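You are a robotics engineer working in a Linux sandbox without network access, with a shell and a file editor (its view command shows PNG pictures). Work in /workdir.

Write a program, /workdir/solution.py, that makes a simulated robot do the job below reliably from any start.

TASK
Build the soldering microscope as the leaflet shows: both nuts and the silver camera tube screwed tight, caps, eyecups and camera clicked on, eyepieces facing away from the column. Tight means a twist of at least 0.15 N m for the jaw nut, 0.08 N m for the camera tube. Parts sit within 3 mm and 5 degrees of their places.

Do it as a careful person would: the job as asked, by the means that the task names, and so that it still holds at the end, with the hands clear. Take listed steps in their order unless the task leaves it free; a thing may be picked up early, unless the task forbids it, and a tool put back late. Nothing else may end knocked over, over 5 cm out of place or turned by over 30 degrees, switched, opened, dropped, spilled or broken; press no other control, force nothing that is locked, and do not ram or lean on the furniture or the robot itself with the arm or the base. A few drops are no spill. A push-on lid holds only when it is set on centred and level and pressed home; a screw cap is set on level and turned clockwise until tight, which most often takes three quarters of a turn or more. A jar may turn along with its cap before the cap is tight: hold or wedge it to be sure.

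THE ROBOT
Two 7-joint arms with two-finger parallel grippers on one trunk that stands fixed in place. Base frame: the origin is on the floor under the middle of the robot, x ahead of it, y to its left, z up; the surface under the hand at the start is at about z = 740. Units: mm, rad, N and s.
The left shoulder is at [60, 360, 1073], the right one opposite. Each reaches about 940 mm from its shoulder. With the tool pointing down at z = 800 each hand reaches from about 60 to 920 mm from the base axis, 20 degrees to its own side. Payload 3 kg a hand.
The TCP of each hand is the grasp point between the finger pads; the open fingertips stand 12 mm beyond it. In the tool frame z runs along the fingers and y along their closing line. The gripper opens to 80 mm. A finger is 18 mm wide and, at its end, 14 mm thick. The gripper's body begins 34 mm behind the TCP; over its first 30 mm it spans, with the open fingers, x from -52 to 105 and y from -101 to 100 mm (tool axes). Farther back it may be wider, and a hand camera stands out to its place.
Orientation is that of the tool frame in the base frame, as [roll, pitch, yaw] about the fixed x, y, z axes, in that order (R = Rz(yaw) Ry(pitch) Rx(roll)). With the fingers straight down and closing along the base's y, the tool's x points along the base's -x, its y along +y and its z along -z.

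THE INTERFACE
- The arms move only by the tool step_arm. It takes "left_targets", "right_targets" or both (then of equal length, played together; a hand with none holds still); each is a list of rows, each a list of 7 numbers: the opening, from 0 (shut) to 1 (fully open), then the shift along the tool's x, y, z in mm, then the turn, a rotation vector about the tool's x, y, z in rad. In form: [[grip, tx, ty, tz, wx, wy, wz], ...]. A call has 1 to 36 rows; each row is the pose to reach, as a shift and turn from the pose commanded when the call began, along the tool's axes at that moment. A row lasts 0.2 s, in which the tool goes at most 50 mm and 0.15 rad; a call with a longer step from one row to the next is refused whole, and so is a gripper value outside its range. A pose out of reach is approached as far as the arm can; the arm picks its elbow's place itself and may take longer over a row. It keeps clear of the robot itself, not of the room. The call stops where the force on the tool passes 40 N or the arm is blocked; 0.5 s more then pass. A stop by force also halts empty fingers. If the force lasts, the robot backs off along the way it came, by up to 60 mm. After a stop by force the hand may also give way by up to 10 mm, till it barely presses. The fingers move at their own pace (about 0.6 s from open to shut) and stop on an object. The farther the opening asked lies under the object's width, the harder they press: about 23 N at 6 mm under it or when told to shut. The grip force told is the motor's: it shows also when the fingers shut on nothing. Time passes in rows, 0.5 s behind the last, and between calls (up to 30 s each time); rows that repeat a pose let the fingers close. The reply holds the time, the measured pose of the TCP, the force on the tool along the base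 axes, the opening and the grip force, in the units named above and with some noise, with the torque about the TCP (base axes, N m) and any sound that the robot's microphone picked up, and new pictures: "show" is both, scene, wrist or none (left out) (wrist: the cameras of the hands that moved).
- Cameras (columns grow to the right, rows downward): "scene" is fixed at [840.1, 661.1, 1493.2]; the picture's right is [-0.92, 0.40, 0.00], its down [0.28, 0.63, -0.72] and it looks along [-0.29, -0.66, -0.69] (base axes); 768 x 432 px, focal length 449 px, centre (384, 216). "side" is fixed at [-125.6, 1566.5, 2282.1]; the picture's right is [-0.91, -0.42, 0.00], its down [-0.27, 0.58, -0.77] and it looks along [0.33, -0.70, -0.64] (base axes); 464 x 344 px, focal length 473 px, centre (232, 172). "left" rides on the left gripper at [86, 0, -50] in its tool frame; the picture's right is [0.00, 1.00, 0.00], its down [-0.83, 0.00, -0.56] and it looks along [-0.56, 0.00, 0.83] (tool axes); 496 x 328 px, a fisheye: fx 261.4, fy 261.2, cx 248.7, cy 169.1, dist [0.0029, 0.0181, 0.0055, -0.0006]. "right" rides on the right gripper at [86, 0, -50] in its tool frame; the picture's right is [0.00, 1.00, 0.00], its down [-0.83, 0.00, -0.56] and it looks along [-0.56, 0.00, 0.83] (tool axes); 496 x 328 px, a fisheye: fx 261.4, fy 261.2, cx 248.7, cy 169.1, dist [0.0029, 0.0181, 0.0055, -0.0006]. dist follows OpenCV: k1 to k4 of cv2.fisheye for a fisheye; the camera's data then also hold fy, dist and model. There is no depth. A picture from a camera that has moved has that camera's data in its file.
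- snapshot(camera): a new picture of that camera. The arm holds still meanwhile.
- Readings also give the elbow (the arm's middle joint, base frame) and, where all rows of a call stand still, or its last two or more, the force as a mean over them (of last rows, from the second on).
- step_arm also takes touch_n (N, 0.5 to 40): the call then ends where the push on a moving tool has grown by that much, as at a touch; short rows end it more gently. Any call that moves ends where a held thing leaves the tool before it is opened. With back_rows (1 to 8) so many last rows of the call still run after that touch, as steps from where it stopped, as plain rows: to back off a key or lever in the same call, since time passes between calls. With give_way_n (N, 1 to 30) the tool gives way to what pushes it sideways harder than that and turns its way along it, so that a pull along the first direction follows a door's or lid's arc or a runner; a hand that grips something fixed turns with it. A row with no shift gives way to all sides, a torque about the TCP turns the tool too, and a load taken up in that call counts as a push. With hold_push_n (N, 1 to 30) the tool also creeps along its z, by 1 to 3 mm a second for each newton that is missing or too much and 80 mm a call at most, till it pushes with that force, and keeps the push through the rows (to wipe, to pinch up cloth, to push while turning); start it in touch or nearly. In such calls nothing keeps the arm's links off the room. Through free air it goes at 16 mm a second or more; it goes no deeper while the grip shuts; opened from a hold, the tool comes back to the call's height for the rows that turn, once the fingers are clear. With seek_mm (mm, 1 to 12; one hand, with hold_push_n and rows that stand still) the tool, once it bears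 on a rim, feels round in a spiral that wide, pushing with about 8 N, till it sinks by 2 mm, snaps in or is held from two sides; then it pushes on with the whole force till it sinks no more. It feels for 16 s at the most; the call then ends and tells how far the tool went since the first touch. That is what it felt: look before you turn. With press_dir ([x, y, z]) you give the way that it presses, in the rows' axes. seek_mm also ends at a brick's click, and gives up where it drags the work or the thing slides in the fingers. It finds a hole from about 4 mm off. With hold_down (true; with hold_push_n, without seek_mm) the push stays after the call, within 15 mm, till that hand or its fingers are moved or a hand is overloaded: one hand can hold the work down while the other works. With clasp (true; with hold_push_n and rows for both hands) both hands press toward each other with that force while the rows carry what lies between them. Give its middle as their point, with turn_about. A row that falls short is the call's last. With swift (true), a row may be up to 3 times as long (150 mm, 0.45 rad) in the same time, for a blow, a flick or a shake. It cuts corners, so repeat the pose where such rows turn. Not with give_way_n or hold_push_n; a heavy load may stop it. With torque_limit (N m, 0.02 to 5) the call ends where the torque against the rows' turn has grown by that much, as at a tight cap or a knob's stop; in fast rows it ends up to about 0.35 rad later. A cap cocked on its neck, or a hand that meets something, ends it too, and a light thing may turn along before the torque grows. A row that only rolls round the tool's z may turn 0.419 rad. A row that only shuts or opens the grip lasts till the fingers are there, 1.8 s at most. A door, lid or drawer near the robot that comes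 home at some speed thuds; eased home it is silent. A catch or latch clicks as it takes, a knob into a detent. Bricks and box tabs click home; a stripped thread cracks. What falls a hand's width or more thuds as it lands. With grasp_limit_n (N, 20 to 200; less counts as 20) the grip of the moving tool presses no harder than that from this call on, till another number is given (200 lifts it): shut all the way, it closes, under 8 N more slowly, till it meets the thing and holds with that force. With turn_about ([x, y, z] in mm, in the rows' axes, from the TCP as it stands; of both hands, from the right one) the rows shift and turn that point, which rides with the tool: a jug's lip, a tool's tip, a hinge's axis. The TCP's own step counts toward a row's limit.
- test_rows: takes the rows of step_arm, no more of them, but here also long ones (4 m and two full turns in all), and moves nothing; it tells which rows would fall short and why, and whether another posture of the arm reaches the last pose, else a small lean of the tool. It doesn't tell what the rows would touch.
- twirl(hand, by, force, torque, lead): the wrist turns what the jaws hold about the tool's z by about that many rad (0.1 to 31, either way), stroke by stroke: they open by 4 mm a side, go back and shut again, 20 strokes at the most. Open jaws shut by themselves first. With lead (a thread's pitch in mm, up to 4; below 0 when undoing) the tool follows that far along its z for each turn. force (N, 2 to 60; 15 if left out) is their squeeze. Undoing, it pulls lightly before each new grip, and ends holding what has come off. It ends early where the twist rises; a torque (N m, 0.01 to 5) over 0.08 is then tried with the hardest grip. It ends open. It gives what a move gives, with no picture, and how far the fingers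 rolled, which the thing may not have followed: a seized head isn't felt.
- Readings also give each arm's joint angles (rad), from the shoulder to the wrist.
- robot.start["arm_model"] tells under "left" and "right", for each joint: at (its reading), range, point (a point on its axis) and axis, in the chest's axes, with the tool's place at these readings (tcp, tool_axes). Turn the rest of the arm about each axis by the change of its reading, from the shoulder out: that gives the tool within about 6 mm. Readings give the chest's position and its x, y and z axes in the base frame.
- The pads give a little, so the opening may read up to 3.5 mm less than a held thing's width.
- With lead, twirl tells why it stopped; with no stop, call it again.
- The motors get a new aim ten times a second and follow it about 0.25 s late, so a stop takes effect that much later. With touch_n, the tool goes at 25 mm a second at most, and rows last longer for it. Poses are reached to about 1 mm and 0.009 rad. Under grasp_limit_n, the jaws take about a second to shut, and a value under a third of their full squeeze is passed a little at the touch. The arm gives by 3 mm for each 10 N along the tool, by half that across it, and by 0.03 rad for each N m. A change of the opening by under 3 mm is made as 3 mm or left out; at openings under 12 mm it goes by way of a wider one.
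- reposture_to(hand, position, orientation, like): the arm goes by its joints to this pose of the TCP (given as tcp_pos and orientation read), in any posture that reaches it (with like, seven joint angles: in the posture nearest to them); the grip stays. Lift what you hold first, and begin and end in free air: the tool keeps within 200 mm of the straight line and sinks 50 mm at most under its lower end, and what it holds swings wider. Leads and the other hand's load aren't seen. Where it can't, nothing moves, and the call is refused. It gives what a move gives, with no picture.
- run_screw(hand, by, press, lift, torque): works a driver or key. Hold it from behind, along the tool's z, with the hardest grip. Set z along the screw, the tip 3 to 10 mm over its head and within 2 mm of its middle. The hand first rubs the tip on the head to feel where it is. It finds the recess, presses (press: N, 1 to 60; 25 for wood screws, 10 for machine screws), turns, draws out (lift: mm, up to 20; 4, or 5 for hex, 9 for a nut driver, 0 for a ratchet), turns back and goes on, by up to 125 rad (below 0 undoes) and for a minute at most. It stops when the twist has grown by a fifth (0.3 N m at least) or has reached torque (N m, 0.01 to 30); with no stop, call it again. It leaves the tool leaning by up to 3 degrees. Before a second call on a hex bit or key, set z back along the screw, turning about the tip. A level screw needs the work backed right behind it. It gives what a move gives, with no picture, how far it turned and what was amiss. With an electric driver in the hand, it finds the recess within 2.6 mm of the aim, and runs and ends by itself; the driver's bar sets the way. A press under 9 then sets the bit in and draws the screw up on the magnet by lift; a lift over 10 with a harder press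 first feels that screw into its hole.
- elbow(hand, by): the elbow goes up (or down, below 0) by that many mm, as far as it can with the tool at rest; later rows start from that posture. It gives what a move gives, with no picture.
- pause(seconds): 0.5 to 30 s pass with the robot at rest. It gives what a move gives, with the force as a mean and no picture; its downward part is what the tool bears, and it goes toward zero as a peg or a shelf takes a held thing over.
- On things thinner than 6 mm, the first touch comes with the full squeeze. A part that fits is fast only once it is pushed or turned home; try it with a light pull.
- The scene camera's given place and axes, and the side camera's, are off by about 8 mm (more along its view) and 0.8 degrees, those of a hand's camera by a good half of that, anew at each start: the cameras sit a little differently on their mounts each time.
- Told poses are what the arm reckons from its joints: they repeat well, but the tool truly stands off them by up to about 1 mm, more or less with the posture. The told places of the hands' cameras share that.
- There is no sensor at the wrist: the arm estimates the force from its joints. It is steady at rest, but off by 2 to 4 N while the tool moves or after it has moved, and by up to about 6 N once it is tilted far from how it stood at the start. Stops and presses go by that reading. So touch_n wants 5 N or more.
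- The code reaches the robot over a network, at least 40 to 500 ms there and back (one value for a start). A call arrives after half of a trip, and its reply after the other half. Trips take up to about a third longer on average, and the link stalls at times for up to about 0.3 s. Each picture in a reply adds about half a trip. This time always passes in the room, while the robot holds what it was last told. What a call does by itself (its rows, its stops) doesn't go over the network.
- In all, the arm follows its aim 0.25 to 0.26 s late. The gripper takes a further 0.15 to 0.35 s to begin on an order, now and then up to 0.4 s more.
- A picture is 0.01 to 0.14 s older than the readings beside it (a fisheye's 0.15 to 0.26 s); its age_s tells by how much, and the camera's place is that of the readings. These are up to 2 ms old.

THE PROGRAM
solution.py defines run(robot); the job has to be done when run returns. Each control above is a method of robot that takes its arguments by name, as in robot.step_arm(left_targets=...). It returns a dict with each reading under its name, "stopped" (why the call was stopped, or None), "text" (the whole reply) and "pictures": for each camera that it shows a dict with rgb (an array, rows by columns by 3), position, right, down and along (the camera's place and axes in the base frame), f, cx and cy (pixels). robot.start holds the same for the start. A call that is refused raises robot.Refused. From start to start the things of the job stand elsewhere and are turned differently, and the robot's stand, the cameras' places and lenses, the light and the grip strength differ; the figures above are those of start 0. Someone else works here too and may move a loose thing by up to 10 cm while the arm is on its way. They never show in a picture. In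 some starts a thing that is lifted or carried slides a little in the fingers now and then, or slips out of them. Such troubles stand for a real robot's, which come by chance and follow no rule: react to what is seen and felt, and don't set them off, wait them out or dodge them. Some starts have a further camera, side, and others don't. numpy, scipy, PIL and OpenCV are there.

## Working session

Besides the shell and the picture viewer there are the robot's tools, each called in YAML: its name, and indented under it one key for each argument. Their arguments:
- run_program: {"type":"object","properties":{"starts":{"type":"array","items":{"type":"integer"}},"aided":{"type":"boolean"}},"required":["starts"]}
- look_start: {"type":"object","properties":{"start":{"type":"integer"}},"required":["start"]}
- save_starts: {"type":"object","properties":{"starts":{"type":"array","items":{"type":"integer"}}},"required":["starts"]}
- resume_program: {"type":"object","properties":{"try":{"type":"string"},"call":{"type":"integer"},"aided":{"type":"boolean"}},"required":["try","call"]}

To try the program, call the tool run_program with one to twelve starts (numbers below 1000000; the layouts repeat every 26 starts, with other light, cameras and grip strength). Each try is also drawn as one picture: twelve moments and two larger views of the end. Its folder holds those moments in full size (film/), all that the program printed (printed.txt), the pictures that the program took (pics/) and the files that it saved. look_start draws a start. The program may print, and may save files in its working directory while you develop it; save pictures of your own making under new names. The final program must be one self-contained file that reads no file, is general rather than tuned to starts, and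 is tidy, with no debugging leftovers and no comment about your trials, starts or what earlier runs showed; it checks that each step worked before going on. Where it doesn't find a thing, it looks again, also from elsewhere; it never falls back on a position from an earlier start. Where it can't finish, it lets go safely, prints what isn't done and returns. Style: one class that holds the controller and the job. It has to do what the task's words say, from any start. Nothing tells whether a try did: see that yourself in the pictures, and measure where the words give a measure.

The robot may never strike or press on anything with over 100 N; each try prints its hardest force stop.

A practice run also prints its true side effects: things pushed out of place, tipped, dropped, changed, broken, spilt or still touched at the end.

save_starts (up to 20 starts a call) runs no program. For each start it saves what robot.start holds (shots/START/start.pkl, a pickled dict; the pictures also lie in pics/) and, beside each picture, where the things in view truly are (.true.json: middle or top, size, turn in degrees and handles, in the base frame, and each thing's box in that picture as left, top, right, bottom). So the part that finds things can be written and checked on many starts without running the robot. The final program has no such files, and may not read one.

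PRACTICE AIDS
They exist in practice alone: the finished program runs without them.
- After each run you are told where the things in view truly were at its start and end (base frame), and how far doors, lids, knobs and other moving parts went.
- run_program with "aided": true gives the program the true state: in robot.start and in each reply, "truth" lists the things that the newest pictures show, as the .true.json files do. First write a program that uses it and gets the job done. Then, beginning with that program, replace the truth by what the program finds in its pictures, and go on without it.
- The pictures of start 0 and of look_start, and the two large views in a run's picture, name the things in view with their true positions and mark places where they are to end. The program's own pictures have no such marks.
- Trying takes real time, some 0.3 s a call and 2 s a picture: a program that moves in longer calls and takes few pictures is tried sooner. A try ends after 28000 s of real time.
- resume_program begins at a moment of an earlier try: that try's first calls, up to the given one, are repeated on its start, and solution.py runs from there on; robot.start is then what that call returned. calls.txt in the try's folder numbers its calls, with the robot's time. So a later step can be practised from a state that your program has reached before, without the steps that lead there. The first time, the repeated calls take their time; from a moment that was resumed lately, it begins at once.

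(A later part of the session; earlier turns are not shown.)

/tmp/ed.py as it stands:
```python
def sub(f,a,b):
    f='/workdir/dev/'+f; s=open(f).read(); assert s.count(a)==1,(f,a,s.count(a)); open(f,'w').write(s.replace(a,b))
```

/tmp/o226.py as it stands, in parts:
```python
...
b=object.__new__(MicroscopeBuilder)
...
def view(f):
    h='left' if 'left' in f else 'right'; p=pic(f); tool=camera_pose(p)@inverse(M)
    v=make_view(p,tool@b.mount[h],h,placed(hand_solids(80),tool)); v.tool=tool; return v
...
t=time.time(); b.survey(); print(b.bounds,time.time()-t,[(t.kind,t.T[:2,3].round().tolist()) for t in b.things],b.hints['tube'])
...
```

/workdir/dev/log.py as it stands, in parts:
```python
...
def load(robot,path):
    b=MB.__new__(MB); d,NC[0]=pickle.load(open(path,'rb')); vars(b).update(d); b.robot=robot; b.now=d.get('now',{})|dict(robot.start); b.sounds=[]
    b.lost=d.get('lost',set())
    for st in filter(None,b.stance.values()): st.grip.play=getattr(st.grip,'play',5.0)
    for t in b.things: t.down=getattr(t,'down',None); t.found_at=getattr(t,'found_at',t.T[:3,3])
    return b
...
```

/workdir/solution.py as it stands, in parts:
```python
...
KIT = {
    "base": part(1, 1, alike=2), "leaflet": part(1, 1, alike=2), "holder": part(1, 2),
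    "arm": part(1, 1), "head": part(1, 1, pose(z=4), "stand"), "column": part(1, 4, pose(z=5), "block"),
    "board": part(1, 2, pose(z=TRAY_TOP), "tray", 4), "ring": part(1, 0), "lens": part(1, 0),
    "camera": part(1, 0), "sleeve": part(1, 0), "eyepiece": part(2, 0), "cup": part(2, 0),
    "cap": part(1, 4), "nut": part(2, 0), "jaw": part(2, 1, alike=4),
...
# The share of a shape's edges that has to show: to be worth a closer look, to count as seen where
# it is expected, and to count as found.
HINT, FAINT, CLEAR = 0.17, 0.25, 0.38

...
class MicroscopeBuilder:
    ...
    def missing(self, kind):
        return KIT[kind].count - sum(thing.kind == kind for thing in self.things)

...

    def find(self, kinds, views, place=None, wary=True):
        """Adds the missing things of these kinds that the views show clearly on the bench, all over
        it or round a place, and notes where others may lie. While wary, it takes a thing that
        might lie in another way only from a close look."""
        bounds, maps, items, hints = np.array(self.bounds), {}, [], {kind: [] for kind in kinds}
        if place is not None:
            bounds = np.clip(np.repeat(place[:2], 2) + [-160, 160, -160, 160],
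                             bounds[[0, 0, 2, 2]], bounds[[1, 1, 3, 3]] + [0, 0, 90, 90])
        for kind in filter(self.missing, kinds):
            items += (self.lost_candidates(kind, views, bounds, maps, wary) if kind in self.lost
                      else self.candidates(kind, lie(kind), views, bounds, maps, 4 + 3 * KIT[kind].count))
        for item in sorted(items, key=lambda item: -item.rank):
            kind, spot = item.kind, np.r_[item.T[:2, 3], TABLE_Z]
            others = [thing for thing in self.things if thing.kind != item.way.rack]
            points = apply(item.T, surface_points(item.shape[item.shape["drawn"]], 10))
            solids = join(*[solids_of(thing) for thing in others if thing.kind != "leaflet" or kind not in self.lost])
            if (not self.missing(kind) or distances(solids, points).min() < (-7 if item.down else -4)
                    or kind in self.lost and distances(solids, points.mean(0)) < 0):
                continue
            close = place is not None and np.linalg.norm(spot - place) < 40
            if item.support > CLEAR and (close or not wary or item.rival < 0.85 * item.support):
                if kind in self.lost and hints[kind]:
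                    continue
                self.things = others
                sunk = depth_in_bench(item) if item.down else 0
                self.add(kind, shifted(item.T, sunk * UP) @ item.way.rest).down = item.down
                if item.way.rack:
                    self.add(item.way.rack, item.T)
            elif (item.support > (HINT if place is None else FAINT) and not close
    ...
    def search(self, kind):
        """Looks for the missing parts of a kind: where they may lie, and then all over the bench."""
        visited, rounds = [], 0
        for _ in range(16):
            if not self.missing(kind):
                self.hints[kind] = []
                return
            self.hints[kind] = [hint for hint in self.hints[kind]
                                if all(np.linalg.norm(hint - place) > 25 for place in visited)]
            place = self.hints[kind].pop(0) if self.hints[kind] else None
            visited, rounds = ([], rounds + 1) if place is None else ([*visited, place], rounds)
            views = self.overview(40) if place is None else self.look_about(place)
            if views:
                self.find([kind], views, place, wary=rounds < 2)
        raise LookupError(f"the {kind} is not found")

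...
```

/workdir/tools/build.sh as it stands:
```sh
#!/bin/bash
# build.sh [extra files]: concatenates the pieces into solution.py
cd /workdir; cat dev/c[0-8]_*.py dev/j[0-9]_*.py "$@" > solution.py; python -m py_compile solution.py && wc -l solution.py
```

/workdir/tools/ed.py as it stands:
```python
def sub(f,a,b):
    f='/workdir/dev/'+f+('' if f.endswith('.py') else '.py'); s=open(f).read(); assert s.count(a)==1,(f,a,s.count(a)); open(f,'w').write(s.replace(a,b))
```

View /workdir/look226.png

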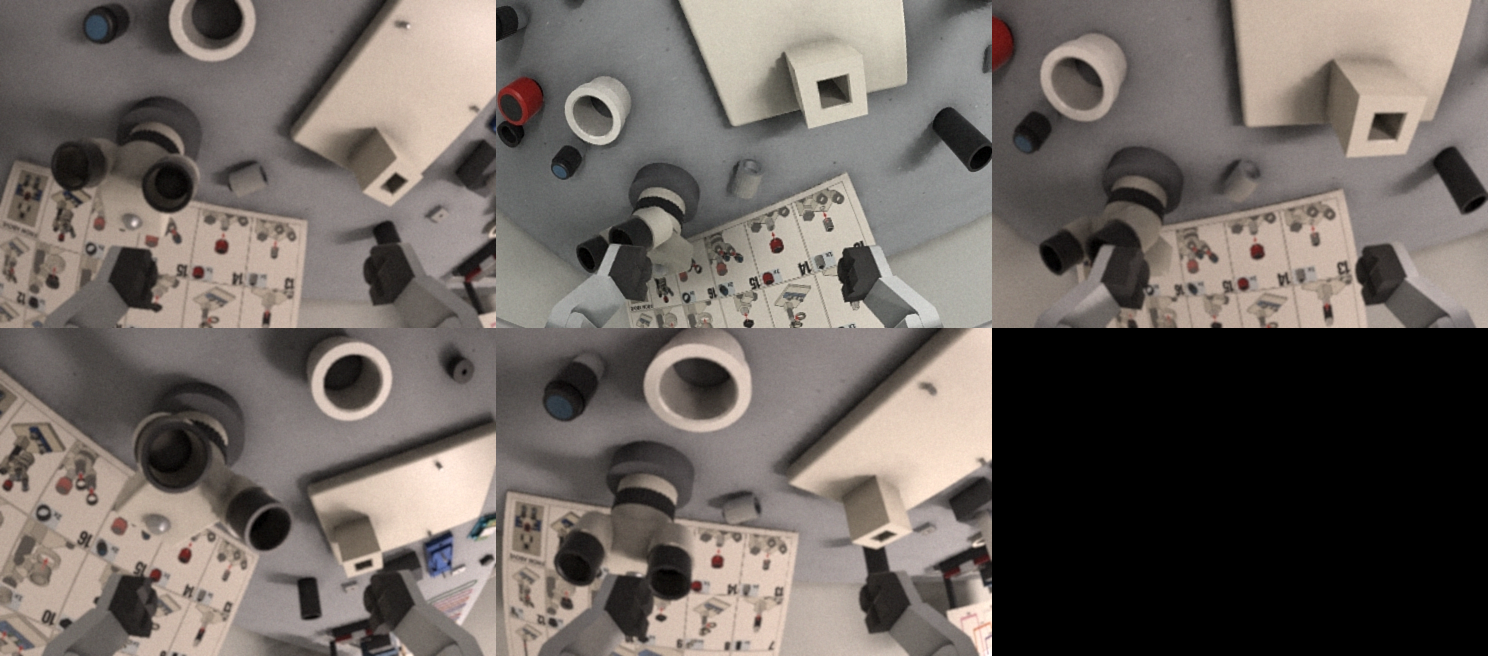

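```bash
cd /workdir; export OMP_NUM_THREADS=1 OPENBLAS_NUM_THREADS=1
python - <<'E'
exec(open('tools/ed.py').read())
sub('c7_search','''it is expected, and to count as found.
HINT, FAINT, CLEAR = 0.17, 0.25, 0.38''','''it is expected, to count as found from close by after a long search, and to count as found at once.
HINT, FAINT, LIKELY, CLEAR = 0.17, 0.25, 0.33, 0.38''')
sub('j2_see','def find(self, kinds, views, place=None, wary=True):','def find(self, kinds, views, place=None, wary=True, trials=4):')
sub('j2_see','maps, 4 + 3 * KIT[kind].count))','maps, trials + 3 * KIT[kind].count))')
sub('j2_see','''            if item.support > CLEAR and (close''','''            least = LIKELY if close and not wary and kind not in self.lost else CLEAR
            if item.support > least and (close''')
sub('j2_see','wary=rounds < 2)','wary=rounds < 2, trials=14 if place is None else 4)')
E
tools/build.sh; awk 'length>120' solution.py | wc -l; diff bak/solution_060.py solution.py | grep -c '^>'
sed -n '1,/^b.candidates=cands/p' /tmp/o226.py > /tmp/p226.py; cat >> /tmp/p226.py <<'E'
import pickle
b.things,b.mount,b.room,b.bounds=pickle.load(open('/tmp/b226.pkl','rb')); b.things=[t for t in b.things if t.kind!='tube']
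V=[view(f) for f in files if 100<=int(f.split('/')[-1][:3])][:n]
b.find(['tube'],V,None,wary=True,trials=14); print(b.missing('tube'),b.hints['tube'])
E
timeout 40 python /tmp/p226.py | cut -c1-200
```

```text
2585 solution.py
0
7
tube [ 670. -256.  740.] 0.22 0.19 (np.float64(-4.745779056550376), 'camera')
tube [758. 383. 740.] 0.31 0.28 (np.float64(-5.814131028827205), 'arm')
tube [550.  41. 740.] 0.26 0.22 (np.float64(-2.2156528061249237), 'nut')
tube [ 755. -246.  740.] 0.16 0.15 (np.float64(-1.131708449492253), 'eyepiece')
tube [649. 181. 740.] 0.18 0.12 (np.float64(-0.658454466273966), 'base')
tube [ 740. -184.  740.] 0.17 0.17 (np.float64(-0.45252512503421016), 'ring')
tube [ 707. -216.  740.] 0.16 0.08 (np.float64(0.09199436511336145), 'camera')
tube [727. 171. 740.] 0.15 0.11 (np.float64(0.5031735456272486), 'base')
tube [815. 437. 740.] 0.11 0.08 (np.float64(0.9189524879728594), 'arm')
tube [947. 168. 740.] 0.12 0.1 (np.float64(4.436767295031149), 'sleeve')
tube [871. -58. 740.] 0.25 0.19 (np.float64(38.001098804811974), 'stand')
tube [805. 536. 740.] 0.1 0.05 (np.float64(-6.406431922880312), 'arm')
tube [559. 100. 740.] 0.12 0.04 (np.float64(0.618611684951972), 'base')
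tube [ 606. -193.  740.] 0.13 0.09 (np.float64(-3.7042234374673315), 'eyepiece')
tube [ 616. -186.  740.] 0.1 0.08 (np.float64(-4.090146779529904), 'eyepiece')
tube [760. 503. 740.] 0.13 0.06 (np.float64(-0.8380310788437484), 'arm')
tube [597. 228. 740.] 0.18 0.1 (np.float64(-0.7997240570181727), 'tray')
1 [array([550.01446354,  40.85258267, 740.        ]), array([871.48736842, -57.66925944, 740.        ]), array([596.89315575, 228.1613326 , 740.        ])]
```

run_program:
  starts: [226,229]

```text
start 226: the program ran to its end; ended at 3059 s after 1257 calls; force stops 0; side effects: none; picture: runs/061_start226/film.png
truly, at the start (base frame, mm): microscope base middle [700.0, 65.0, 775.0], turned -99.0 degrees; board holder middle [661.0, 284.0, 758.0], turned -88.0 degrees; phone circuit board middle [561.0, 247.0, 754.0], turned -114.0 degrees; holder jaw middle [848.0, 265.0, 745.0], turned 170.0 degrees; holder jaw middle [610.0, 415.0, 745.0], turned -93.0 degrees; square column middle [739.0, 251.0, 845.0], turned -90.0 degrees; height sleeve middle [907.0, 185.0, 775.0], turned 65.0 degrees; focus arm middle [785.0, 464.0, 769.0], turned 135.0 degrees; ring light middle [725.0, -136.0, 758.0], turned -81.0 degrees; objective lens middle [528.0, -403.0, 754.0], turned -171.0 degrees; microscope head middle [842.0, -157.0, 806.0], turned -84.0 degrees; eyepiece middle [747.0, -215.0, 763.0], turned -152.0 degrees; eyepiece middle [596.0, -163.0, 763.0], turned -161.0 degrees; jaw nut middle [619.0, -88.0, 747.0], turned -67.0 degrees; jaw nut middle [524.0, 44.0, 747.0], turned -17.0 degrees; column cap middle [528.0, 433.0, 748.0], turned -137.0 degrees
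truly, at the end (base frame, mm): microscope base middle [700.0, 65.0, 775.0], turned -99.0 degrees; board holder middle [676.0, 69.0, 778.0], turned 81.0 degrees; phone circuit board middle [676.0, 69.0, 780.0], turned -99.0 degrees; holder jaw middle [682.0, 111.0, 785.0], turned 81.0 degrees; holder jaw middle [669.0, 26.0, 785.0], turned -99.0 degrees; square column middle [783.0, 52.0, 860.0], turned -99.0 degrees; height sleeve middle [784.0, 52.0, 845.0], turned 27.0 degrees; focus arm middle [721.0, 61.0, 908.0], turned -99.0 degrees; ring light middle [675.0, 68.0, 886.0], turned -77.0 degrees; objective lens middle [675.0, 68.0, 901.0], turned -123.0 degrees; microscope head middle [664.0, 71.0, 956.0], turned -113.0 degrees; eyepiece middle [747.0, -215.0, 763.0], turned -152.0 degrees; eyepiece middle [596.0, -163.0, 763.0], turned -161.0 degrees; jaw nut middle [683.0, 115.0, 797.0], turned 175.0 degrees; jaw nut middle [668.0, 22.0, 797.0], turned -89.0 degrees; column cap middle [782.0, 52.0, 956.0], turned -99.0 degrees
Stopped, as the tube is not found. Not done: tube, camera, first eyepiece, second eyepiece, first cup, second cup.

start 229: the program ran to its end; ended at 2440 s after 957 calls; force stops 1, the hardest at 40 N; side effects: none; picture: runs/061_start229/film.png
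truly, at the start (base frame, mm): microscope base middle [629.0, -19.0, 775.0], turned -90.0 degrees; board holder middle [562.0, 272.0, 758.0], turned 1.0 degrees; phone circuit board middle [482.0, 167.0, 754.0], turned -94.0 degrees; holder jaw middle [923.0, 326.0, 745.0], turned 10.0 degrees; holder jaw middle [625.0, 403.0, 745.0], turned -44.0 degrees; square column middle [854.0, 117.0, 845.0], turned -99.0 degrees; height sleeve middle [834.0, 32.0, 775.0], turned 29.0 degrees; focus arm middle [708.0, 297.0, 769.0], turned 174.0 degrees; ring light middle [796.0, -343.0, 758.0], turned -94.0 degrees; objective lens middle [572.0, -160.0, 754.0], turned 65.0 degrees; microscope head middle [702.0, -211.0, 806.0], turned -102.0 degrees; eyepiece middle [802.0, -233.0, 763.0], turned 98.0 degrees; eyepiece middle [714.0, -357.0, 763.0], turned -67.0 degrees; jaw nut middle [556.0, 115.0, 747.0], turned -11.0 degrees; jaw nut middle [514.0, -393.0, 747.0], turned -1.0 degrees; column cap middle [588.0, 174.0, 748.0], turned -111.0 degrees
truly, at the end (base frame, mm): microscope base middle [629.0, -19.0, 775.0], turned -90.0 degrees; board holder middle [604.0, -19.0, 778.0], turned 89.0 degrees; phone circuit board middle [603.0, -19.0, 780.0], turned -91.0 degrees; holder jaw middle [604.0, 24.0, 785.0], turned 89.0 degrees; holder jaw middle [603.0, -63.0, 785.0], turned -91.0 degrees; square column middle [713.0, -20.0, 860.0], turned -90.0 degrees; height sleeve middle [713.0, -20.0, 845.0], turned -60.0 degrees; focus arm middle [650.0, -19.0, 908.0], turned -90.0 degrees; ring light middle [603.0, -19.0, 886.0], turned -48.0 degrees; objective lens middle [604.0, -19.0, 901.0], turned 76.0 degrees; microscope head middle [592.0, -19.0, 956.0], turned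 -90.0 degrees; eyepiece middle [551.0, 12.0, 1012.0], turned -166.0 degrees; eyepiece middle [551.0, -50.0, 1012.0], turned -26.0 degrees; jaw nut middle [603.0, -66.0, 797.0], turned 52.0 degrees; jaw nut middle [604.0, 28.0, 797.0], turned -4.0 degrees; column cap middle [712.0, -20.0, 956.0], turned -90.0 degrees
```

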